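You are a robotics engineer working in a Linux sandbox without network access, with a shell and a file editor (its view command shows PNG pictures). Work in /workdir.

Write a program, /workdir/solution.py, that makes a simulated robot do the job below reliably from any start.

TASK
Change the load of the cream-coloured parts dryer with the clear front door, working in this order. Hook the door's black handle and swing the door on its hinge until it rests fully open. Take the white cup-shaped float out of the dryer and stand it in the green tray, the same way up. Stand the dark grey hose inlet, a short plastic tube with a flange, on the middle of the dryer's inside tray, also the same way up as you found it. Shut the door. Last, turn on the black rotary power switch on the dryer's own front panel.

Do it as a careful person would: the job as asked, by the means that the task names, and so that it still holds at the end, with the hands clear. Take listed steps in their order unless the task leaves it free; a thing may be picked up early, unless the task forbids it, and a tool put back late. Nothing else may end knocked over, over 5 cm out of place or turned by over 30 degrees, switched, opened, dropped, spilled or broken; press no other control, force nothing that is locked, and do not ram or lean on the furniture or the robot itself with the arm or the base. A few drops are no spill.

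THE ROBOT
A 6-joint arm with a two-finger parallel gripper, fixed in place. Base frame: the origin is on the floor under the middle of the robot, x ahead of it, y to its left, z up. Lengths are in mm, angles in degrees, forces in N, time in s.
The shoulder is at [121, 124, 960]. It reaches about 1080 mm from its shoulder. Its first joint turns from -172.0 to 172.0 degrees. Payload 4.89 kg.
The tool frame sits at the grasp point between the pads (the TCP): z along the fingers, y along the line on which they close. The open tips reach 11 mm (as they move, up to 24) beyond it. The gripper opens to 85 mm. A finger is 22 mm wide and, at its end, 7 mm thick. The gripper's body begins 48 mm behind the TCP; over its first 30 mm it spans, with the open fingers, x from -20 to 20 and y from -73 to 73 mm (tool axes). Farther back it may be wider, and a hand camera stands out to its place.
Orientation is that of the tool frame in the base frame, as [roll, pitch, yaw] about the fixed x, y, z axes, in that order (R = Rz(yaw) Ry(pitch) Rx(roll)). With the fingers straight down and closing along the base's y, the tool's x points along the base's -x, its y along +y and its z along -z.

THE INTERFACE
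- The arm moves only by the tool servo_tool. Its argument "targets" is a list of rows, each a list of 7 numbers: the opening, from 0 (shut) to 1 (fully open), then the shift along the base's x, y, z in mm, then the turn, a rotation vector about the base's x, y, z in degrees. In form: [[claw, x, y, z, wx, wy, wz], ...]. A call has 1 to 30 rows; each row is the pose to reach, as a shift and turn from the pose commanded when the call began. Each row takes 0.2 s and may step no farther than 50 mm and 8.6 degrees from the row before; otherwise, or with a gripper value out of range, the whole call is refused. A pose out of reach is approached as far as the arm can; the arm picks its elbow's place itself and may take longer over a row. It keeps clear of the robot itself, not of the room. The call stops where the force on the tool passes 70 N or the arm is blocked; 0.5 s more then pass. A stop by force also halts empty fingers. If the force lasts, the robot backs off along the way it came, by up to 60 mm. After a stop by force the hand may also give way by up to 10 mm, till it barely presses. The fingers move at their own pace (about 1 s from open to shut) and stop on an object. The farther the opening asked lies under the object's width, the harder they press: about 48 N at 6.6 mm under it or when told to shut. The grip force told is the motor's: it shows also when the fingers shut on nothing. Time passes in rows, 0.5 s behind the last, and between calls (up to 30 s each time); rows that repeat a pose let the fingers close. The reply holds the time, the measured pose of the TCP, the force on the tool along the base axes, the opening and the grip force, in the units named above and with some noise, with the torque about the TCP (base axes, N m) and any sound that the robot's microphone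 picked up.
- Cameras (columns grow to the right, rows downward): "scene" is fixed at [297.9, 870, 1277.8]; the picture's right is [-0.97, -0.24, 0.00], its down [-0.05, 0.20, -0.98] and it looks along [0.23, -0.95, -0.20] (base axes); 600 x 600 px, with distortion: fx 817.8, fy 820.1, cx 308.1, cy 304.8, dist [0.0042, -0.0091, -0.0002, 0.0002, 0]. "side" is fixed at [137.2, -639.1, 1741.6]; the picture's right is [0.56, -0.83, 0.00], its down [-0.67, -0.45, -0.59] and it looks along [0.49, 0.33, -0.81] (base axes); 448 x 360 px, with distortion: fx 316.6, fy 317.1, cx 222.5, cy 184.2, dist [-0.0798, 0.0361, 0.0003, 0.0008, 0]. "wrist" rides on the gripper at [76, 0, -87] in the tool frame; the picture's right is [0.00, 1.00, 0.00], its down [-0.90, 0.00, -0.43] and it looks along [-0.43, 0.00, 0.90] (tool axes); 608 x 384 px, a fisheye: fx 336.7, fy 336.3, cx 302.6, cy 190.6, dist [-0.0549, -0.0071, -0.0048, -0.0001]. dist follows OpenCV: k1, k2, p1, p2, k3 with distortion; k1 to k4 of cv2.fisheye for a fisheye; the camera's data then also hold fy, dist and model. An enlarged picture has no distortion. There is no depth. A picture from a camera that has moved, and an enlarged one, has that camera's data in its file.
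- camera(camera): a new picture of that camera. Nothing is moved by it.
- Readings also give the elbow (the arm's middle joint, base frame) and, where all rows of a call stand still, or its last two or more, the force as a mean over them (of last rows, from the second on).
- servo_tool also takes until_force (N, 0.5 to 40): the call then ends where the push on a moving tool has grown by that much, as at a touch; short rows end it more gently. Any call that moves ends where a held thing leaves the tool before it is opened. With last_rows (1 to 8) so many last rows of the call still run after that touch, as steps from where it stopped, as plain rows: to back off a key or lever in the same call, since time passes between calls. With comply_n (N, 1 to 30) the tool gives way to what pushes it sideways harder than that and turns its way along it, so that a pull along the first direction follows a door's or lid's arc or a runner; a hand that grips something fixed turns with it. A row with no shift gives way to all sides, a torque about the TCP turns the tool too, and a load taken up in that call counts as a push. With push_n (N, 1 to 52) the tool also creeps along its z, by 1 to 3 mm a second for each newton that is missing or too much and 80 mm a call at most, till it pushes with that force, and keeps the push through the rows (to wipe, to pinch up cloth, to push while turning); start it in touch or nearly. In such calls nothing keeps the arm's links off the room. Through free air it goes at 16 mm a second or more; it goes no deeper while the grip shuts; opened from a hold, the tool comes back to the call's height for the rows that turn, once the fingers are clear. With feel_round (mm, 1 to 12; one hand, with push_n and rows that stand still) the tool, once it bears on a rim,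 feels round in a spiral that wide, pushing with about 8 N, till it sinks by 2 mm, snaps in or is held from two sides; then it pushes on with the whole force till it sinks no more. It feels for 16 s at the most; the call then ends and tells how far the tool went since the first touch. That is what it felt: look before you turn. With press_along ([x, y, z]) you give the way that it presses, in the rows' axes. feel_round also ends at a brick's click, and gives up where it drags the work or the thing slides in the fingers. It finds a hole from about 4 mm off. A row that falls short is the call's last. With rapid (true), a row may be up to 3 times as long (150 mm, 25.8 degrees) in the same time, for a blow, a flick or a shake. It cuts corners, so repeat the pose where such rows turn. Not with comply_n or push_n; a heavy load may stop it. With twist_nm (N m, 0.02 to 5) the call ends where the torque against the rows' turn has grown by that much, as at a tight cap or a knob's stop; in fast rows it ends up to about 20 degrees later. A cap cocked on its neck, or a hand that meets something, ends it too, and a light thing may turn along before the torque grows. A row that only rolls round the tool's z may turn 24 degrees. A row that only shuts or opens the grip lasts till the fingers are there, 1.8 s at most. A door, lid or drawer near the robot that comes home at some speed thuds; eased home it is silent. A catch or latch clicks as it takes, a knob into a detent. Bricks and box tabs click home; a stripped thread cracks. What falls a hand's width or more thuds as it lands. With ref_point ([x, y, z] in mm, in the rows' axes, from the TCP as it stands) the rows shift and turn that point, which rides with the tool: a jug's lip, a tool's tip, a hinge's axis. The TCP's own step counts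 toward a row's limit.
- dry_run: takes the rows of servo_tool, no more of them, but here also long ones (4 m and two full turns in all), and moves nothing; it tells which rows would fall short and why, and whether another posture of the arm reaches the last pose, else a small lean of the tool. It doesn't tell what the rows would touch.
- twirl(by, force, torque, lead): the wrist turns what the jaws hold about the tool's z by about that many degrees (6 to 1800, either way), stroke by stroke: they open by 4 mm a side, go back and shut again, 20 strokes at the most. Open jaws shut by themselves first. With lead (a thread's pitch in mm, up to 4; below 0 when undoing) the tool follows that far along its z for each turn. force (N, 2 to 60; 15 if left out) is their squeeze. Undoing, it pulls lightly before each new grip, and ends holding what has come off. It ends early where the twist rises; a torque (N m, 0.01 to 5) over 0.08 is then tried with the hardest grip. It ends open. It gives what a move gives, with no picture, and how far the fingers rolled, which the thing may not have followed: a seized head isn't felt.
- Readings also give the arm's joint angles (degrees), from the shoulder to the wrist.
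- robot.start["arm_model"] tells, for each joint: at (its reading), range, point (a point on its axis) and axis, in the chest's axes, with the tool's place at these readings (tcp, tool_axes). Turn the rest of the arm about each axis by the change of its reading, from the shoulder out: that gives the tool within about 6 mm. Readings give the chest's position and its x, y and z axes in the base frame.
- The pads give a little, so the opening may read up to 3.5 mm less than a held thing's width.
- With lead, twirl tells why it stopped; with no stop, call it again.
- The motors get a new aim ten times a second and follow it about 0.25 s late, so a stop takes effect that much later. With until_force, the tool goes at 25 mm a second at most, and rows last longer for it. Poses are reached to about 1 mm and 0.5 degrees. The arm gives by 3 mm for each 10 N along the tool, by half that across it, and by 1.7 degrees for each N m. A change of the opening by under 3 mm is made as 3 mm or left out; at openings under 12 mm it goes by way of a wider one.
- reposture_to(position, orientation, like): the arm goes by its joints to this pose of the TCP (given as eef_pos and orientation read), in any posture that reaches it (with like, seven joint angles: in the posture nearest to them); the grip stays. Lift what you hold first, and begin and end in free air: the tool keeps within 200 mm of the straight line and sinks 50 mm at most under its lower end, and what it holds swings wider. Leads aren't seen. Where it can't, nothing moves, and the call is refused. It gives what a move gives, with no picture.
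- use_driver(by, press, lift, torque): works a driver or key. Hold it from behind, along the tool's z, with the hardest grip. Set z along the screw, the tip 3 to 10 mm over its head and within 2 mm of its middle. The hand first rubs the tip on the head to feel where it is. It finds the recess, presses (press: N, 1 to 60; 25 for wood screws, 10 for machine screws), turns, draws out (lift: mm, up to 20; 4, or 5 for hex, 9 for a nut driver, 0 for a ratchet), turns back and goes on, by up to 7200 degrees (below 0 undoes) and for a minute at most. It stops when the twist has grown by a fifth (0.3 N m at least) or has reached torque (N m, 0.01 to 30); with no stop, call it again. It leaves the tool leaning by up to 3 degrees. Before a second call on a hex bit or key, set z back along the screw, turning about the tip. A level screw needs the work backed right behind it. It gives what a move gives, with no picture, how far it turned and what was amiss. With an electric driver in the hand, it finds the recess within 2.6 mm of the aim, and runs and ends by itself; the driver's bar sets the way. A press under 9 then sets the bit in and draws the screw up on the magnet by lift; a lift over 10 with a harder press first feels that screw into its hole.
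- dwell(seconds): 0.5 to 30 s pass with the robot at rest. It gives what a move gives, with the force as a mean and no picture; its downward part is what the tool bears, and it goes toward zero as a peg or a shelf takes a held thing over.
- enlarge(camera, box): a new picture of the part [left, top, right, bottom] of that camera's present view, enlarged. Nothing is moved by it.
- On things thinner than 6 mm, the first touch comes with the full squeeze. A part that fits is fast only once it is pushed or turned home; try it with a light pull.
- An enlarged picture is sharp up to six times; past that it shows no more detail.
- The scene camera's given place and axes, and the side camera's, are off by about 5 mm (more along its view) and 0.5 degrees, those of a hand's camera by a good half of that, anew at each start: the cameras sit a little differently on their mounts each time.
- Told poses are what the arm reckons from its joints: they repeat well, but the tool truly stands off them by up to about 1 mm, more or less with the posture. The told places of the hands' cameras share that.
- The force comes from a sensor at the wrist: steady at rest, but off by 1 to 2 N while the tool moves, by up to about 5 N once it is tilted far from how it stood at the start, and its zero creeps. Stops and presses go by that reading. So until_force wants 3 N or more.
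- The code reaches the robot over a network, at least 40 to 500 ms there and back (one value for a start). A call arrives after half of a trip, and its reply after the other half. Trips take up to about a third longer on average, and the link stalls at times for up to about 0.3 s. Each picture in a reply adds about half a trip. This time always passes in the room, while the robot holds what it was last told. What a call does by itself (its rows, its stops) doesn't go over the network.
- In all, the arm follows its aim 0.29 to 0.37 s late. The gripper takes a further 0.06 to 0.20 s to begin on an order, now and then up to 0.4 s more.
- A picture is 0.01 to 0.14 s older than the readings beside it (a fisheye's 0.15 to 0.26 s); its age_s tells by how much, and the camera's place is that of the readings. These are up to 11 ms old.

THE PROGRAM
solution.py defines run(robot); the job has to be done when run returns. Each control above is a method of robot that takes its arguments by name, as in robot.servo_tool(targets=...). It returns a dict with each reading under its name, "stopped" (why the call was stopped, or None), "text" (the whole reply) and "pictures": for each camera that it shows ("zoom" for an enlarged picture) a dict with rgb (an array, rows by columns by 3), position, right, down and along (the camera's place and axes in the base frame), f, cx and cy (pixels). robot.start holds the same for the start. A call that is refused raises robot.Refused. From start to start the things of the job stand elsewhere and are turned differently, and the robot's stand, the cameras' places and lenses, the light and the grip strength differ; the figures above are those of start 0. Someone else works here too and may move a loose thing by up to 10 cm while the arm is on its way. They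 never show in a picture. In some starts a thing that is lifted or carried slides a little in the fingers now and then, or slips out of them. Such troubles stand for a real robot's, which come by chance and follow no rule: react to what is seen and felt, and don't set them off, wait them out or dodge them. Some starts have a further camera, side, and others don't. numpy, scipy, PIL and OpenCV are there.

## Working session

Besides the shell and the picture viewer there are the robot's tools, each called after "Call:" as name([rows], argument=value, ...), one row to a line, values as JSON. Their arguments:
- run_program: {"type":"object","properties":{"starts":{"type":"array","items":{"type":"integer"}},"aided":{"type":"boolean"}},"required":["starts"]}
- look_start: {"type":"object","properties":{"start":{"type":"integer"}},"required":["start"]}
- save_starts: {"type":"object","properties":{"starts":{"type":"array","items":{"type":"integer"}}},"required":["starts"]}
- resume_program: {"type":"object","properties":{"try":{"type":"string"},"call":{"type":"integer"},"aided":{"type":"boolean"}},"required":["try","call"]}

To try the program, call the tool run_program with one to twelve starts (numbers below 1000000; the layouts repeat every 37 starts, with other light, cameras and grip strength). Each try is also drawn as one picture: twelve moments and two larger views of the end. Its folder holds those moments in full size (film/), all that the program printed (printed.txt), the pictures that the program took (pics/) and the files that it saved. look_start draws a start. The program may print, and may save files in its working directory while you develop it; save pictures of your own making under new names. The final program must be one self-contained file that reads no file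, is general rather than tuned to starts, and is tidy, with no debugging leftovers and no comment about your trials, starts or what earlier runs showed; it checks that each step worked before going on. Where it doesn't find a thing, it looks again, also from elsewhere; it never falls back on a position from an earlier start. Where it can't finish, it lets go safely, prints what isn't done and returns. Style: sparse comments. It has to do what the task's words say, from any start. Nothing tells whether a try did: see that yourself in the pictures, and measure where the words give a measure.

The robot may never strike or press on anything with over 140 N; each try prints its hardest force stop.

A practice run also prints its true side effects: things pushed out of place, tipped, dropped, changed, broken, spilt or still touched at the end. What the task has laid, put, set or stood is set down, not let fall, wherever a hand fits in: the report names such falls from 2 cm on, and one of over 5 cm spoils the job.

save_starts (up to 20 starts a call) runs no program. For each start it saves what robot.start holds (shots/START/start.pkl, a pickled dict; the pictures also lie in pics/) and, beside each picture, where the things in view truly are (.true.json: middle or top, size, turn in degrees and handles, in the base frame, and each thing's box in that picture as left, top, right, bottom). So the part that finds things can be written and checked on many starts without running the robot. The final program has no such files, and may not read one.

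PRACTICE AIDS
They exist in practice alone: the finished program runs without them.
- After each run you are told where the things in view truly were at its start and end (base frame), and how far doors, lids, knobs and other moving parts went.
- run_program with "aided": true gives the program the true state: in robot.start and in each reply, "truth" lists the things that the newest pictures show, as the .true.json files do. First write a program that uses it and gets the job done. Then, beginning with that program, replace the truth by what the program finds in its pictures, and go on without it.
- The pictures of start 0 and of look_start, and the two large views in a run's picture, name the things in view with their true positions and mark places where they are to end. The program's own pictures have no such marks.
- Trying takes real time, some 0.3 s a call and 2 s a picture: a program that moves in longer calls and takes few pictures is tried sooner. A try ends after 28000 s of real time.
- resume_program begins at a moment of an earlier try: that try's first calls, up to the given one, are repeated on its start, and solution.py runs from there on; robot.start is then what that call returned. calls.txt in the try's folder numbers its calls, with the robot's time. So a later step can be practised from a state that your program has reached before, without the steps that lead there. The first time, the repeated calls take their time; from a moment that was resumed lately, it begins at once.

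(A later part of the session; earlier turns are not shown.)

Call:
run_program(starts=[1,2,5,6,7,8,10,12,14,21,31,32], aided=true)

```text
start 1: the program ran to its end; ended at 304 s after 133 calls; force stops 0; side effects: none; picture: runs/019_start1/film.png
truly, at the start (base frame, mm): parts dryer door middle [753.0, -335.0, 968.0], turned to 0.0 degrees (shut 0.0, open 110.0); unwelded float middle [799.0, -415.0, 888.0], turned -144.0 degrees; washing bench good tray top [291.0, -563.0, 808.0], turned 159.0 degrees; hose inlet middle [170.0, -709.0, 821.0], turned 69.0 degrees; parts dryer tray top [827.0, -403.0, 862.0], turned -135.0 degrees; parts dryer power switch middle [622.0, -461.0, 936.0], turned to 0.0 degrees (shut 0.0, open 90.0); oily fan shell middle [873.0, 109.0, 809.0], turned -133.0 degrees
truly, at the end (base frame, mm): parts dryer door middle [753.0, -335.0, 968.0], turned to -0.0 degrees (shut 0.0, open 110.0); unwelded float middle [291.0, -562.0, 834.0], turned 161.0 degrees; washing bench good tray top [291.0, -563.0, 808.0], turned 159.0 degrees; hose inlet middle [827.0, -404.0, 883.0], turned -156.0 degrees; parts dryer tray top [827.0, -403.0, 862.0], turned -135.0 degrees; parts dryer power switch middle [622.0, -461.0, 936.0], turned to 89.9 degrees (shut 0.0, open 90.0); wet washed fan shell middle [460.0, -303.0, 809.0], turned -133.0 degrees; parts dryer start button middle [572.0, -517.0, 936.0], slid to -0.0 (shut 0.0, open 4.0); wet washed fan shell middle [386.0, -378.0, 809.0], turned -133.0 degrees; washing bench good tray middle [291.0, -563.0, 825.0], turned 159.0 degrees
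truly, parts that move: parts dryer door turns from 0 (shut) to 110 (open) degrees: 0 at the start, 0 to 110 on the way, -0 at the end; parts dryer power switch turns from 0 (shut) to 90 (open) degrees: 0 at the start, 0 to 89.9 on the way, 89.9 at the end; parts dryer start button slides from 0 (shut) to 4 (open) mm: -0 at the start, -0 to -0 on the way, -0 at the end; ultrasonic bath start button slides from 0 (shut) to 4 (open) mm: -0 at the start, -0 to -0 on the way, -0 at the end; ultrasonic bath power switch turns from 0 (shut) to 90 (open) degrees: -0 at the start, -0 to -0 on the way, -0 at the end; washing bench left drawer slides from 0 (shut) to 360 (open) mm: 0 at the start, 0 to 0 on the way, 0 at the end; parts dryer fan turns from 0 (shut) to 360 (open) degrees: 0 at the start, 0 to 0 on the way, 0 at the end; washing bench right drawer slides from 0 (shut) to 360 (open) mm: 0 at the start, 0 to 0 on the way, 0 at the end

start 2: the program ran to its end; ended at 310 s after 128 calls; force stops 0; side effects: none; picture: runs/019_start2/film.png
truly, at the start (base frame, mm): parts dryer door middle [753.0, -335.0, 968.0], turned to 0.0 degrees (shut 0.0, open 110.0); unwelded float middle [832.0, -380.0, 888.0], turned 133.0 degrees; washing bench good tray top [540.0, -314.0, 808.0], turned 109.0 degrees; hose inlet middle [417.0, -468.0, 821.0], turned -52.0 degrees; parts dryer tray top [827.0, -403.0, 862.0], turned -135.0 degrees; parts dryer power switch middle [622.0, -461.0, 936.0], turned to 0.0 degrees (shut 0.0, open 90.0); dirty mould backing plate middle [297.0, -523.0, 813.0], turned -135.0 degrees; clean mould backing plate middle [156.0, -665.0, 813.0], turned -135.0 degrees
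truly, at the end (base frame, mm): parts dryer door middle [753.0, -335.0, 968.0], turned to -0.0 degrees (shut 0.0, open 110.0); unwelded float middle [540.0, -316.0, 834.0], turned 168.0 degrees; washing bench good tray top [540.0, -314.0, 808.0], turned 109.0 degrees; hose inlet middle [829.0, -405.0, 883.0], turned -22.0 degrees; parts dryer tray top [827.0, -403.0, 862.0], turned -135.0 degrees; parts dryer power switch middle [622.0, -461.0, 936.0], turned to 89.5 degrees (shut 0.0, open 90.0); washing bench good tray middle [540.0, -314.0, 825.0], turned 109.0 degrees; parts dryer start button middle [572.0, -517.0, 936.0], slid to -0.0 (shut 0.0, open 4.0); wet washed fan shell middle [628.0, -136.0, 809.0], turned -133.0 degrees; dirty mould backing plate middle [297.0, -523.0, 813.0], turned -135.0 degrees; wet washed fan shell middle [702.0, -62.0, 809.0], turned -133.0 degrees
truly, parts that move: parts dryer door turns from 0 (shut) to 110 (open) degrees: 0 at the start, 0 to 110 on the way, -0 at the end; parts dryer power switch turns from 0 (shut) to 90 (open) degrees: 0 at the start, 0 to 89.5 on the way, 89.5 at the end; parts dryer start button slides from 0 (shut) to 4 (open) mm: -0 at the start, -0 to -0 on the way, -0 at the end; ultrasonic bath start button slides from 0 (shut) to 4 (open) mm: -0 at the start, -0 to -0 on the way, -0 at the end; ultrasonic bath power switch turns from 0 (shut) to 90 (open) degrees: -0 at the start, -0 to -0 on the way, -0 at the end; washing bench left drawer slides from 0 (shut) to 360 (open) mm: 0 at the start, 0 to 0 on the way, 0 at the end; parts dryer fan turns from 0 (shut) to 360 (open) degrees: 0 at the start, 0 to 0 on the way, 0 at the end; washing bench right drawer slides from 0 (shut) to 360 (open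) mm: 0 at the start, 0 to 0 on the way, 0 at the end

start 5: the program ran to its end; ended at 290 s after 120 calls; force stops 0; side effects: none; picture: runs/019_start5/film.png
truly, at the start (base frame, mm): parts dryer door middle [753.0, -265.0, 968.0], turned to 0.0 degrees (shut 0.0, open 110.0); unwelded float middle [849.0, -313.0, 888.0], turned 40.0 degrees; washing bench good tray top [396.0, -310.0, 808.0], turned 131.0 degrees; hose inlet middle [334.0, -465.0, 821.0], turned 1.0 degrees; parts dryer tray top [827.0, -332.0, 862.0], turned -135.0 degrees; parts dryer power switch middle [622.0, -390.0, 936.0], turned to 0.0 degrees (shut 0.0, open 90.0); wet washed fan shell middle [626.0, -67.0, 809.0], turned -133.0 degrees; wet washed fan shell middle [552.0, -141.0, 809.0], turned -133.0 degrees; washing bench good tray middle [396.0, -310.0, 825.0], turned 131.0 degrees; parts dryer start button middle [572.0, -447.0, 936.0], slid to -0.0 (shut 0.0, open 4.0); ultrasonic bath start button middle [940.0, -79.0, 864.0], slid to -0.0 (shut 0.0, open 4.0)
truly, at the end (base frame, mm): parts dryer door middle [753.0, -265.0, 968.0], turned to -0.0 degrees (shut 0.0, open 110.0); unwelded float middle [398.0, -309.0, 834.0], turned -50.0 degrees; washing bench good tray top [396.0, -310.0, 808.0], turned 131.0 degrees; hose inlet middle [827.0, -334.0, 883.0], turned -29.0 degrees; parts dryer tray top [827.0, -332.0, 862.0], turned -135.0 degrees; parts dryer power switch middle [622.0, -390.0, 936.0], turned to 90.0 degrees (shut 0.0, open 90.0); parts dryer start button middle [572.0, -447.0, 936.0], slid to -0.0 (shut 0.0, open 4.0); washing bench good tray middle [396.0, -310.0, 825.0], turned 131.0 degrees; wet washed fan shell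 middle [552.0, -141.0, 809.0], turned -133.0 degrees; wet washed fan shell middle [626.0, -67.0, 809.0], turned -133.0 degrees; dirty mould backing plate middle [221.0, -529.0, 813.0], turned -135.0 degrees
truly, parts that move: parts dryer door turns from 0 (shut) to 110 (open) degrees: 0 at the start, 0 to 110 on the way, -0 at the end; parts dryer power switch turns from 0 (shut) to 90 (open) degrees: 0 at the start, 0 to 90 on the way, 90 at the end; parts dryer start button slides from 0 (shut) to 4 (open) mm: -0 at the start, -0 to -0 on the way, -0 at the end; ultrasonic bath start button slides from 0 (shut) to 4 (open) mm: -0 at the start, -0 to -0 on the way, -0 at the end; parts dryer fan turns from 0 (shut) to 360 (open) degrees: 0 at the start, 0 to 0 on the way, 0 at the end; ultrasonic bath power switch turns from 0 (shut) to 90 (open) degrees: -0 at the start, -0 to -0 on the way, -0 at the end; washing bench left drawer slides from 0 (shut) to 360 (open) mm: 0 at the start, 0 to 0 on the way, 0 at the end; washing bench right drawer slides from 0 (shut) to 360 (open) mm: 0 at the start, 0 to 0 on the way, 0 at the end

start 6: the program ran to its end; ended at 255 s after 114 calls; force stops 0; side effects: none; picture: runs/019_start6/film.png
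truly, at the start (base frame, mm): parts dryer door middle [789.0, -371.0, 968.0], turned to 0.0 degrees (shut 0.0, open 110.0); unwelded float middle [833.0, -429.0, 888.0], turned -106.0 degrees; washing bench good tray top [382.0, -484.0, 808.0], turned 176.0 degrees; hose inlet middle [311.0, -692.0, 821.0], turned 170.0 degrees; parts dryer tray top [863.0, -438.0, 862.0], turned -135.0 degrees; parts dryer power switch middle [658.0, -496.0, 936.0], turned to 0.0 degrees (shut 0.0, open 90.0); wet washed fan shell middle [527.0, -261.0, 809.0], turned -133.0 degrees; washing bench good tray middle [382.0, -484.0, 825.0], turned 176.0 degrees; wet washed fan shell middle [601.0, -187.0, 809.0], turned -133.0 degrees; parts dryer start button middle [608.0, -553.0, 936.0], slid to -0.0 (shut 0.0, open 4.0)
truly, at the end (base frame, mm): parts dryer door middle [789.0, -371.0, 968.0], turned to -0.0 degrees (shut 0.0, open 110.0); unwelded float middle [381.0, -484.0, 834.0], turned -134.0 degrees; washing bench good tray top [382.0, -484.0, 808.0], turned 176.0 degrees; hose inlet middle [863.0, -440.0, 883.0], turned -92.0 degrees; parts dryer tray top [863.0, -438.0, 862.0], turned -135.0 degrees; parts dryer power switch middle [658.0, -496.0, 936.0], turned to 89.7 degrees (shut 0.0, open 90.0); parts dryer start button middle [608.0, -553.0, 936.0], slid to -0.0 (shut 0.0, open 4.0); wet washed fan shell middle [527.0, -261.0, 809.0], turned -133.0 degrees; washing bench good tray middle [382.0, -484.0, 825.0], turned 176.0 degrees; wet washed fan shell middle [601.0, -187.0, 809.0], turned -133.0 degrees
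truly, parts that move: parts dryer door turns from 0 (shut) to 110 (open) degrees: 0 at the start, 0 to 110 on the way, -0 at the end; parts dryer power switch turns from 0 (shut) to 90 (open) degrees: 0 at the start, 0 to 89.7 on the way, 89.7 at the end; parts dryer start button slides from 0 (shut) to 4 (open) mm: -0 at the start, -0 to -0 on the way, -0 at the end; parts dryer fan turns from 0 (shut) to 360 (open) degrees: 0 at the start, 0 to 0 on the way, 0 at the end; ultrasonic bath start button slides from 0 (shut) to 4 (open) mm: -0 at the start, -0 to -0 on the way, -0 at the end; ultrasonic bath power switch turns from 0 (shut) to 90 (open) degrees: -0 at the start, -0 to -0 on the way, -0 at the end; washing bench left drawer slides from 0 (shut) to 360 (open) mm: 0 at the start, 0 to 0 on the way, 0 at the end; washing bench right drawer slides from 0 (shut) to 360 (open) mm: 0 at the start, 0 to 0 on the way, 0 at the end

start 7: the program ran to its end; ended at 338 s after 146 calls; force stops 0; side effects: none; picture: runs/019_start7/film.png
truly, at the start (base frame, mm): parts dryer door middle [548.0, 470.0, 968.0], turned to 0.0 degrees (shut 0.0, open 110.0); unwelded float middle [623.0, 576.0, 888.0], turned 118.0 degrees; washing bench good tray top [760.0, 57.0, 808.0], turned -53.0 degrees; hose inlet middle [786.0, -177.0, 821.0], turned 152.0 degrees; parts dryer tray top [615.0, 544.0, 862.0], turned -45.0 degrees; parts dryer power switch middle [673.0, 339.0, 936.0], turned to 0.0 degrees (shut 0.0, open 90.0); parts dryer start button middle [730.0, 289.0, 936.0], slid to -0.0 (shut 0.0, open 4.0); wet washed fan shell middle [553.0, 140.0, 809.0], turned -43.0 degrees; wet washed fan shell middle [479.0, 214.0, 809.0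], turned -43.0 degrees; washing bench good tray middle [760.0, 57.0, 825.0], turned -53.0 degrees
truly, at the end (base frame, mm): parts dryer door middle [548.0, 470.0, 968.0], turned to -0.0 degrees (shut 0.0, open 110.0); unwelded float middle [760.0, 58.0, 834.0], turned 106.0 degrees; washing bench good tray top [760.0, 57.0, 808.0], turned -53.0 degrees; hose inlet middle [615.0, 545.0, 883.0], turned -125.0 degrees; parts dryer tray top [615.0, 544.0, 862.0], turned -45.0 degrees; parts dryer power switch middle [673.0, 339.0, 936.0], turned to 89.9 degrees (shut 0.0, open 90.0); wet washed fan shell middle [479.0, 214.0, 809.0], turned -43.0 degrees; parts dryer start button middle [730.0, 289.0, 936.0], slid to -0.0 (shut 0.0, open 4.0); wet washed fan shell middle [553.0, 140.0, 809.0], turned -43.0 degrees; washing bench good tray middle [760.0, 57.0, 825.0], turned -53.0 degrees
truly, parts that move: parts dryer door turns from 0 (shut) to 110 (open) degrees: 0 at the start, 0 to 110 on the way, -0 at the end; parts dryer power switch turns from 0 (shut) to 90 (open) degrees: 0 at the start, 0 to 89.9 on the way, 89.9 at the end; parts dryer start button slides from 0 (shut) to 4 (open) mm: -0 at the start, -0 to -0 on the way, -0 at the end; ultrasonic bath start button slides from 0 (shut) to 4 (open) mm: -0 at the start, -0 to -0 on the way, -0 at the end; ultrasonic bath power switch turns from 0 (shut) to 90 (open) degrees: -0 at the start, -0 to -0 on the way, -0 at the end; washing bench left drawer slides from 0 (shut) to 360 (open) mm: 0 at the start, 0 to 0 on the way, 0 at the end; parts dryer fan turns from 0 (shut) to 360 (open) degrees: 0 at the start, 0 to 0 on the way, 0 at the end; washing bench right drawer slides from 0 (shut) to 360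 (open) mm: 0 at the start, 0 to 0 on the way, 0 at the end

start 8: the program ran to its end; ended at 235 s after 99 calls; force stops 0; side effects: none; picture: runs/019_start8/film.png
truly, at the start (base frame, mm): parts dryer door middle [770.0, 345.0, 968.0], turned to 0.0 degrees (shut 0.0, open 110.0); unwelded float middle [886.0, 323.0, 888.0], turned -94.0 degrees; washing bench good tray top [611.0, 37.0, 808.0], turned 29.0 degrees; hose inlet middle [482.0, -232.0, 821.0], turned 88.0 degrees; parts dryer tray top [870.0, 350.0, 862.0], turned -90.0 degrees; parts dryer power switch middle [766.0, 164.0, 936.0], turned to 0.0 degrees (shut 0.0, open 90.0); wet washed fan shell middle [540.0, 284.0, 809.0], turned -88.0 degrees; wet washed fan shell middle [540.0, 388.0, 809.0], turned -88.0 degrees; washing bench good tray middle [611.0, 37.0, 825.0], turned 29.0 degrees; parts dryer start button middle [771.0, 89.0, 936.0], slid to -0.0 (shut 0.0, open 4.0)
truly, at the end (base frame, mm): parts dryer door middle [626.0, 534.0, 968.0], turned to 110.0 degrees (shut 0.0, open 110.0); unwelded float middle [612.0, 38.0, 834.0], turned -154.0 degrees; washing bench good tray top [611.0, 37.0, 808.0], turned 29.0 degrees; hose inlet middle [872.0, 350.0, 883.0], turned 156.0 degrees; parts dryer tray top [870.0, 350.0, 862.0], turned -90.0 degrees; parts dryer power switch middle [766.0, 164.0, 936.0], turned to 0.0 degrees (shut 0.0, open 90.0); wet washed fan shell middle [540.0, 388.0, 809.0], turned -88.0 degrees; wet washed fan shell middle [540.0, 284.0, 809.0], turned -88.0 degrees; parts dryer start button middle [771.0, 89.0, 936.0], slid to -0.0 (shut 0.0, open 4.0); ultrasonic bath start button middle [771.0, 609.0, 864.0], slid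 to -0.0 (shut 0.0, open 4.0); washing bench good tray middle [611.0, 37.0, 825.0], turned 29.0 degrees; ultrasonic bath power switch middle [766.0, 684.0, 864.0], turned to -0.0 degrees (shut 0.0, open 90.0); parts dryer fan middle [1035.0, 350.0, 970.0], turned to 0.0 degrees (shut 0.0, open 360.0); washing bench left drawer middle [657.0, 670.0, 672.0], slid to 0.0 (shut 0.0, open 360.0); oily fan shell middle [540.0, 744.0, 809.0], turned -88.0 degrees
truly, parts that move: parts dryer door turns from 0 (shut) to 110 (open) degrees: 0 at the start, 0 to 110 on the way, 110 at the end; parts dryer power switch turns from 0 (shut) to 90 (open) degrees: 0 at the start, 0 to 0 on the way, 0 at the end; parts dryer start button slides from 0 (shut) to 4 (open) mm: -0 at the start, -0 to -0 on the way, -0 at the end; parts dryer fan turns from 0 (shut) to 360 (open) degrees: 0 at the start, 0 to 0 on the way, 0 at the end; ultrasonic bath start button slides from 0 (shut) to 4 (open) mm: -0 at the start, -0 to -0 on the way, -0 at the end; ultrasonic bath power switch turns from 0 (shut) to 90 (open) degrees: -0 at the start, -0 to -0 on the way, -0 at the end; washing bench left drawer slides from 0 (shut) to 360 (open) mm: 0 at the start, 0 to 0 on the way, 0 at the end; washing bench right drawer slides from 0 (shut) to 360 (open) mm: 0 at the start, 0 to 0 on the way, 0 at the end

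start 10: the program ran to its end; ended at 328 s after 143 calls; force stops 0; side effects: none; picture: runs/019_start10/film.png
truly, at the start (base frame, mm): parts dryer door middle [683.0, -335.0, 968.0], turned to 0.0 degrees (shut 0.0, open 110.0); unwelded float middle [789.0, -412.0, 888.0], turned -70.0 degrees; washing bench good tray top [465.0, -368.0, 808.0], turned -125.0 degrees; hose inlet middle [250.0, -402.0, 821.0], turned 178.0 degrees; parts dryer tray top [757.0, -403.0, 862.0], turned -135.0 degrees; parts dryer power switch middle [551.0, -461.0, 936.0], turned to 0.0 degrees (shut 0.0, open 90.0); parts dryer start button middle [502.0, -517.0, 936.0], slid to -0.0 (shut 0.0, open 4.0); washing bench good tray middle [465.0, -368.0, 825.0], turned -125.0 degrees; dirty mould backing plate middle [198.0, -552.0, 813.0], turned -135.0 degrees
truly, at the end (base frame, mm): parts dryer door middle [683.0, -335.0, 968.0], turned to -0.0 degrees (shut 0.0, open 110.0); unwelded float middle [467.0, -369.0, 834.0], turned -76.0 degrees; washing bench good tray top [465.0, -368.0, 808.0], turned -125.0 degrees; hose inlet middle [758.0, -406.0, 883.0], turned -92.0 degrees; parts dryer tray top [757.0, -403.0, 862.0], turned -135.0 degrees; parts dryer power switch middle [551.0, -461.0, 936.0], turned to 89.8 degrees (shut 0.0, open 90.0); washing bench good tray middle [465.0, -368.0, 825.0], turned -125.0 degrees; parts dryer start button middle [502.0, -517.0, 936.0], slid to -0.0 (shut 0.0, open 4.0); wet washed fan shell middle [530.0, -163.0, 809.0], turned -133.0 degrees; wet washed fan shell middle [603.0, -90.0, 809.0], turned -133.0 degrees; dirty mould backing plate middle [198.0, -552.0, 813.0], turned -135.0 degrees
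truly, parts that move: parts dryer door turns from 0 (shut) to 110 (open) degrees: 0 at the start, 0 to 110 on the way, -0 at the end; parts dryer power switch turns from 0 (shut) to 90 (open) degrees: 0 at the start, 0 to 89.8 on the way, 89.8 at the end; parts dryer start button slides from 0 (shut) to 4 (open) mm: -0 at the start, -0 to -0 on the way, -0 at the end; parts dryer fan turns from 0 (shut) to 360 (open) degrees: 0 at the start, 0 to 0 on the way, 0 at the end; ultrasonic bath start button slides from 0 (shut) to 4 (open) mm: -0 at the start, -0 to -0 on the way, -0 at the end; ultrasonic bath power switch turns from 0 (shut) to 90 (open) degrees: -0 at the start, -0 to -0 on the way, -0 at the end; washing bench left drawer slides from 0 (shut) to 360 (open) mm: 0 at the start, 0 to 0 on the way, 0 at the end; washing bench right drawer slides from 0 (shut) to 360 (open) mm: 0 at the start, 0 to 0 on the way, 0 at the end

start 12: the program ran to its end; ended at 269 s after 113 calls; force stops 0; side effects: none; picture: runs/019_start12/film.png
truly, at the start (base frame, mm): parts dryer door middle [820.0, 295.0, 968.0], turned to 0.0 degrees (shut 0.0, open 110.0); unwelded float middle [907.0, 324.0, 888.0], turned 177.0 degrees; washing bench good tray top [610.0, -127.0, 808.0], turned 86.0 degrees; hose inlet middle [537.0, -451.0, 821.0], turned 87.0 degrees; parts dryer tray top [920.0, 300.0, 862.0], turned -90.0 degrees; parts dryer power switch middle [816.0, 114.0, 936.0], turned to 0.0 degrees (shut 0.0, open 90.0); dirty mould backing plate middle [630.0, -397.0, 813.0], turned -90.0 degrees; washing bench good tray middle [610.0, -127.0, 825.0], turned 86.0 degrees; sponge middle [830.0, -300.0, 816.0]; clean mould backing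 plate middle [630.0, -597.0, 813.0], turned -90.0 degrees
truly, at the end (base frame, mm): parts dryer door middle [820.0, 295.0, 968.0], turned to -0.0 degrees (shut 0.0, open 110.0); unwelded float middle [610.0, -127.0, 834.0], turned 151.0 degrees; washing bench good tray top [610.0, -127.0, 808.0], turned 86.0 degrees; hose inlet middle [923.0, 300.0, 883.0], turned 152.0 degrees; parts dryer tray top [920.0, 300.0, 862.0], turned -90.0 degrees; parts dryer power switch middle [816.0, 114.0, 936.0], turned to 90.0 degrees (shut 0.0, open 90.0); wet washed fan shell middle [590.0, 112.0, 809.0], turned -88.0 degrees; parts dryer start button middle [821.0, 38.0, 936.0], slid to -0.0 (shut 0.0, open 4.0); wet washed fan shell middle [590.0, 216.0, 809.0], turned -88.0 degrees; washing bench good tray middle [610.0, -127.0, 825.0], turned 86.0 degrees
truly, parts that move: parts dryer door turns from 0 (shut) to 110 (open) degrees: 0 at the start, 0 to 110 on the way, -0 at the end; parts dryer power switch turns from 0 (shut) to 90 (open) degrees: 0 at the start, 0 to 90 on the way, 90 at the end; parts dryer start button slides from 0 (shut) to 4 (open) mm: -0 at the start, -0 to -0 on the way, -0 at the end; parts dryer fan turns from 0 (shut) to 360 (open) degrees: 0 at the start, 0 to 0 on the way, 0 at the end; ultrasonic bath start button slides from 0 (shut) to 4 (open) mm: -0 at the start, -0 to -0 on the way, -0 at the end; ultrasonic bath power switch turns from 0 (shut) to 90 (open) degrees: -0 at the start, -0 to -0 on the way, -0 at the end; washing bench left drawer slides from 0 (shut) to 360 (open) mm: 0 at the start, 0 to 0 on the way, 0 at the end; washing bench right drawer slides from 0 (shut) to 360 (open) mm: 0 at the start, 0 to 0 on the way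, 0 at the end

start 14: the program ran to its end; ended at 252 s after 110 calls; force stops 0; side effects: inlet tipped; picture: runs/019_start14/film.png
truly, at the start (base frame, mm): parts dryer door middle [770.0, 295.0, 968.0], turned to 0.0 degrees (shut 0.0, open 110.0); unwelded float middle [889.0, 285.0, 888.0], turned -23.0 degrees; washing bench good tray top [570.0, -88.0, 808.0], turned -94.0 degrees; hose inlet middle [604.0, -270.0, 821.0], turned 141.0 degrees; parts dryer tray top [870.0, 300.0, 862.0], turned -90.0 degrees; parts dryer power switch middle [766.0, 114.0, 936.0], turned to 0.0 degrees (shut 0.0, open 90.0); washing bench good tray middle [570.0, -88.0, 825.0], turned -94.0 degrees; parts dryer start button middle [771.0, 38.0, 936.0], slid to -0.0 (shut 0.0, open 4.0); dirty mould backing plate middle [580.0, -396.0, 813.0], turned -90.0 degrees; sponge middle [780.0, -300.0, 816.0]
truly, at the end (base frame, mm): parts dryer door middle [626.0, 484.0, 968.0], turned to 110.0 degrees (shut 0.0, open 110.0); unwelded float middle [570.0, -91.0, 834.0], turned -105.0 degrees; washing bench good tray top [570.0, -88.0, 808.0], turned -94.0 degrees; hose inlet middle [668.0, 181.0, 825.0], turned -158.0 degrees; parts dryer tray top [870.0, 300.0, 862.0], turned -90.0 degrees; parts dryer power switch middle [766.0, 114.0, 936.0], turned to 0.0 degrees (shut 0.0, open 90.0); wet washed fan shell middle [540.0, 217.0, 809.0], turned -88.0 degrees; wet washed fan shell middle [540.0, 112.0, 809.0], turned -88.0 degrees; washing bench good tray middle [570.0, -88.0, 825.0], turned -94.0 degrees; parts dryer start button middle [771.0, 38.0, 936.0], slid to -0.0 (shut 0.0, open 4.0)
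truly, parts that move: parts dryer door turns from 0 (shut) to 110 (open) degrees: 0 at the start, 0 to 110 on the way, 110 at the end; parts dryer power switch turns from 0 (shut) to 90 (open) degrees: 0 at the start, 0 to 0 on the way, 0 at the end; parts dryer start button slides from 0 (shut) to 4 (open) mm: -0 at the start, -0 to -0 on the way, -0 at the end; parts dryer fan turns from 0 (shut) to 360 (open) degrees: 0 at the start, 0 to 0 on the way, 0 at the end; ultrasonic bath start button slides from 0 (shut) to 4 (open) mm: -0 at the start, -0 to -0 on the way, -0 at the end; ultrasonic bath power switch turns from 0 (shut) to 90 (open) degrees: -0 at the start, -0 to -0 on the way, -0 at the end; washing bench left drawer slides from 0 (shut) to 360 (open) mm: 0 at the start, 0 to 0 on the way, 0 at the end; washing bench right drawer slides from 0 (shut) to 360 (open) mm: 0 at the start, 0 to 0 on the way, 0 at the end

start 21: the program ran to its end; ended at 280 s after 130 calls; force stops 0; side effects: none; picture: runs/019_start21/film.png
truly, at the start (base frame, mm): parts dryer door middle [820.0, 245.0, 968.0], turned to 0.0 degrees (shut 0.0, open 110.0); unwelded float middle [949.0, 254.0, 888.0], turned 132.0 degrees; washing bench good tray top [581.0, -110.0, 808.0], turned 104.0 degrees; hose inlet middle [547.0, -310.0, 821.0], turned -120.0 degrees; parts dryer tray top [920.0, 250.0, 862.0], turned -90.0 degrees; parts dryer power switch middle [816.0, 64.0, 936.0], turned to 0.0 degrees (shut 0.0, open 90.0); dirty mould backing plate middle [630.0, -427.0, 813.0], turned -90.0 degrees; washing bench good tray middle [581.0, -110.0, 825.0], turned 104.0 degrees
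truly, at the end (base frame, mm): parts dryer door middle [820.0, 245.0, 968.0], turned to -0.0 degrees (shut 0.0, open 110.0); unwelded float middle [581.0, -110.0, 834.0], turned 132.0 degrees; washing bench good tray top [581.0, -110.0, 808.0], turned 104.0 degrees; hose inlet middle [920.0, 250.0, 883.0], turned -130.0 degrees; parts dryer tray top [920.0, 250.0, 862.0], turned -90.0 degrees; parts dryer power switch middle [816.0, 64.0, 936.0], turned to 90.0 degrees (shut 0.0, open 90.0); wet washed fan shell middle [590.0, 82.0, 809.0], turned -88.0 degrees; parts dryer start button middle [821.0, -12.0, 936.0], slid to -0.0 (shut 0.0, open 4.0); wet washed fan shell middle [590.0, 186.0, 809.0], turned -88.0 degrees; washing bench good tray middle [581.0, -110.0, 825.0], turned 104.0 degrees
truly, parts that move: parts dryer door turns from 0 (shut) to 110 (open) degrees: 0 at the start, 0 to 110 on the way, -0 at the end; parts dryer power switch turns from 0 (shut) to 90 (open) degrees: 0 at the start, 0 to 90 on the way, 90 at the end; parts dryer start button slides from 0 (shut) to 4 (open) mm: -0 at the start, -0 to -0 on the way, -0 at the end; parts dryer fan turns from 0 (shut) to 360 (open) degrees: 0 at the start, 0 to 0 on the way, 0 at the end; ultrasonic bath start button slides from 0 (shut) to 4 (open) mm: -0 at the start, -0 to -0 on the way, -0 at the end; ultrasonic bath power switch turns from 0 (shut) to 90 (open) degrees: -0 at the start, -0 to -0 on the way, -0 at the end; washing bench left drawer slides from 0 (shut) to 360 (open) mm: 0 at the start, 0 to 0 on the way, 0 at the end; washing bench right drawer slides from 0 (shut) to 360 (open) mm: 0 at the start, 0 to 0 on the way, 0 at the end

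start 31: the program ran to its end; ended at 83 s after 34 calls; force stops 0; side effects: none; picture: runs/019_start31/film.png
truly, at the start (base frame, mm): parts dryer door middle [689.0, 329.0, 968.0], turned to 0.0 degrees (shut 0.0, open 110.0); unwelded float middle [737.0, 390.0, 888.0], turned -18.0 degrees; washing bench good tray top [777.0, -30.0, 808.0], turned -166.0 degrees; hose inlet middle [869.0, -223.0, 821.0], turned -58.0 degrees; parts dryer tray top [757.0, 403.0, 862.0], turned -45.0 degrees; parts dryer power switch middle [814.0, 198.0, 936.0], turned to 0.0 degrees (shut 0.0, open 90.0); washing bench good tray middle [777.0, -30.0, 825.0], turned -166.0 degrees; parts dryer start button middle [871.0, 148.0, 936.0], slid to -0.0 (shut 0.0, open 4.0); wet washed fan shell middle [670.0, 158.0, 809.0], turned -42.0 degrees; wet washed fan shell middle [595.0, 232.0, 809.0], turned -43.0 degrees
truly, at the end (base frame, mm): parts dryer door middle [454.0, 361.0, 967.0], turned to 110.0 degrees (shut 0.0, open 110.0); unwelded float middle [737.0, 390.0, 888.0], turned -18.0 degrees; washing bench good tray top [777.0, -30.0, 808.0], turned -166.0 degrees; hose inlet middle [869.0, -223.0, 821.0], turned -58.0 degrees; parts dryer power switch middle [814.0, 198.0, 936.0], turned to 0.0 degrees (shut 0.0, open 90.0); wet washed fan shell middle [595.0, 232.0, 809.0], turned -43.0 degrees; ultrasonic bath start button middle [503.0, 516.0, 864.0], slid to -0.0 (shut 0.0, open 4.0); oily fan shell middle [245.0, 448.0, 809.0], turned -43.0 degrees; ultrasonic bath power switch middle [446.0, 566.0, 864.0], turned to -0.0 degrees (shut 0.0, open 90.0); wet washed fan shell middle [670.0, 158.0, 809.0], turned -42.0 degrees
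truly, parts that move: parts dryer door turns from 0 (shut) to 110 (open) degrees: 0 at the start, 0 to 110 on the way, 110 at the end; parts dryer power switch turns from 0 (shut) to 90 (open) degrees: 0 at the start, 0 to 0 on the way, 0 at the end; parts dryer start button slides from 0 (shut) to 4 (open) mm: -0 at the start, -0 to -0 on the way, -0 at the end; parts dryer fan turns from 0 (shut) to 360 (open) degrees: 0 at the start, 0 to 0 on the way, 0 at the end; ultrasonic bath start button slides from 0 (shut) to 4 (open) mm: -0 at the start, -0 to -0 on the way, -0 at the end; ultrasonic bath power switch turns from 0 (shut) to 90 (open) degrees: -0 at the start, -0 to -0 on the way, -0 at the end; washing bench left drawer slides from 0 (shut) to 360 (open) mm: 0 at the start, 0 to 0 on the way, 0 at the end

start 32: the program ran to its end; ended at 398 s after 204 calls; force stops 0; side effects: none; picture: runs/019_start32/film.png
truly, at the start (base frame, mm): parts dryer door middle [720.0, -55.0, 968.0], turned to 0.0 degrees (shut 0.0, open 110.0); unwelded float middle [844.0, -59.0, 888.0], turned -109.0 degrees; washing bench good tray top [482.0, -578.0, 808.0], turned 77.0 degrees; hose inlet middle [438.0, -775.0, 821.0], turned 177.0 degrees; parts dryer tray top [820.0, -50.0, 862.0], turned -90.0 degrees; parts dryer power switch middle [716.0, -236.0, 936.0], turned to 0.0 degrees (shut 0.0, open 90.0); ultrasonic bath start button middle [721.0, 208.0, 864.0], slid to -0.0 (shut 0.0, open 4.0); ultrasonic bath power switch middle [716.0, 284.0, 864.0], turned to -0.0 degrees (shut 0.0, open 90.0); oily fan shell middle [490.0, 344.0, 809.0], turned -88.0 degrees; oily fan shell middle [490.0, 449.0, 809.0], turned -88.0 degrees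; washing bench left drawer middle [607.0, 270.0, 672.0], slid to 0.0 (shut 0.0, open 360.0)
truly, at the end (base frame, mm): parts dryer door middle [720.0, -55.0, 968.0], turned to -0.0 degrees (shut 0.0, open 110.0); unwelded float middle [484.0, -577.0, 834.0], turned -119.0 degrees; washing bench good tray top [482.0, -578.0, 808.0], turned 77.0 degrees; hose inlet middle [821.0, -49.0, 883.0], turned -141.0 degrees; parts dryer tray top [820.0, -50.0, 862.0], turned -90.0 degrees; parts dryer power switch middle [716.0, -236.0, 936.0], turned to 90.0 degrees (shut 0.0, open 90.0); wet washed fan shell middle [490.0, -253.0, 809.0], turned -88.0 degrees; parts dryer start button middle [720.0, -312.0, 936.0], slid to -0.0 (shut 0.0, open 4.0); wet washed fan shell middle [490.0, -358.0, 809.0], turned -88.0 degrees; washing bench good tray middle [482.0, -578.0, 825.0], turned 77.0 degrees
truly, parts that move: parts dryer door turns from 0 (shut) to 110 (open) degrees: 0 at the start, 0 to 110 on the way, -0 at the end; parts dryer power switch turns from 0 (shut) to 90 (open) degrees: 0 at the start, 0 to 90 on the way, 90 at the end; ultrasonic bath start button slides from 0 (shut) to 4 (open) mm: -0 at the start, -0 to -0 on the way, -0 at the end; ultrasonic bath power switch turns from 0 (shut) to 90 (open) degrees: -0 at the start, -0 to -0 on the way, -0 at the end; washing bench left drawer slides from 0 (shut) to 360 (open) mm: 0 at the start, 0 to 0 on the way, 0 at the end; parts dryer start button slides from 0 (shut) to 4 (open) mm: -0 at the start, -0 to -0 on the way, -0 at the end; parts dryer fan turns from 0 (shut) to 360 (open) degrees: 0 at the start, 0 to 0 on the way, 0 at the end; washing bench right drawer slides from 0 (shut) to 360 (open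) mm: 0 at the start, 0 to 0 on the way, 0 at the end
```

```bash
cd /workdir; cat > dev/ev.sh <<'E'
#!/bin/sh
for d in /workdir/runs/$1*; do echo "== $(basename $d) $(grep -c '^#' $d/printed.txt) calls; worths $(grep -o 'plan worth [-0-9]*' $d/printed.txt | cut -c12- | tr '\n' ' ') $(grep -o 'lamp_lit.*' $d/printed.txt| tr '\n' ' ')"; grep -E "raised|Stopped|study|groove|take False|inspect None|follow_tray False|Error" $d/printed.txt | cut -c1-170; done
E
chmod +x dev/ev.sh; dev/ev.sh 019
```

```text
== 019_start1 133 calls; worths 21 20  lamp_lit True 
== 019_start10 143 calls; worths 16 19  lamp_lit True 
== 019_start12 113 calls; worths 21 20  lamp_lit True 
== 019_start14 110 calls; worths 7 19 8  
>> bring raised Dropped()
>> study hose inlet [470.  -38.6 828.3] tilt 108 yaw 130 fit 0.80  TRUE [470.2 -38.2 825. ] tilt 106 (4.4s)
>> study hose inlet [ 349.1 -239.2  797.6] tilt 118 yaw -87 fit 0.61  TRUE [258.6 -96.6 825. ] tilt 106 (5.2s)
>> plan raised Failed('the hand cannot get at the hose inlet')
Stopped: the hand cannot get at the hose inlet. Not done: standing the hose inlet in the dryer, shutting the door, turning on the power.
== 019_start2 128 calls; worths 21 20 22  lamp_lit True 
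>> take False (0.3s)
== 019_start21 130 calls; worths 10 20  lamp_lit True 
== 019_start31 34 calls; worths  
>> locate_tray raised Failed('the green tray was not found')
Stopped: the green tray was not found. Not done: standing the float in the green tray, standing the hose inlet in the dryer, shutting the door, turning on the power.
== 019_start32 204 calls; worths 17 21 10 22 22  lamp_lit True 
>> bring raised Dropped()
>> study None (6.0s)
>> inspect None (7.0s)
>> study hose inlet [598.2 -81.6 821. ] tilt 0 yaw 0 fit 0.74  TRUE [598.6 -82.4 821. ] tilt 0 (4.4s)
>> bring raised Dropped()
>> study None (5.5s)
>> inspect None (6.5s)
>> study hose inlet [464. -83. 821.] tilt 0 yaw 0 fit 0.83  TRUE [465.6 -82.9 821. ] tilt 0 (3.9s)
>> bring raised Dropped()
>> study hose inlet [208.2 -72.8 821. ] tilt 0 yaw 0 fit 0.83  TRUE [208.7 -71.8 821. ] tilt 0 (3.8s)
== 019_start5 120 calls; worths 21 21 18  lamp_lit True 
>> take False (0.1s)
== 019_start6 114 calls; worths 22 21  lamp_lit True 
== 019_start7 146 calls; worths 17 22 20 11  lamp_lit True 
>> take False (0.2s)
>> bring raised Dropped()
>> study None (5.5s)
>> inspect None (6.6s)
>> study hose inlet [453.6 -82.4 821. ] tilt 0 yaw 0 fit 0.83  TRUE [453.7 -82.7 821. ] tilt 0 (4.1s)
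== 019_start8 99 calls; worths 17 22 21  
>> take False (0.3s)
Stopped: there is no clear way for the arm. Not done: shutting the door, turning on the power.
```

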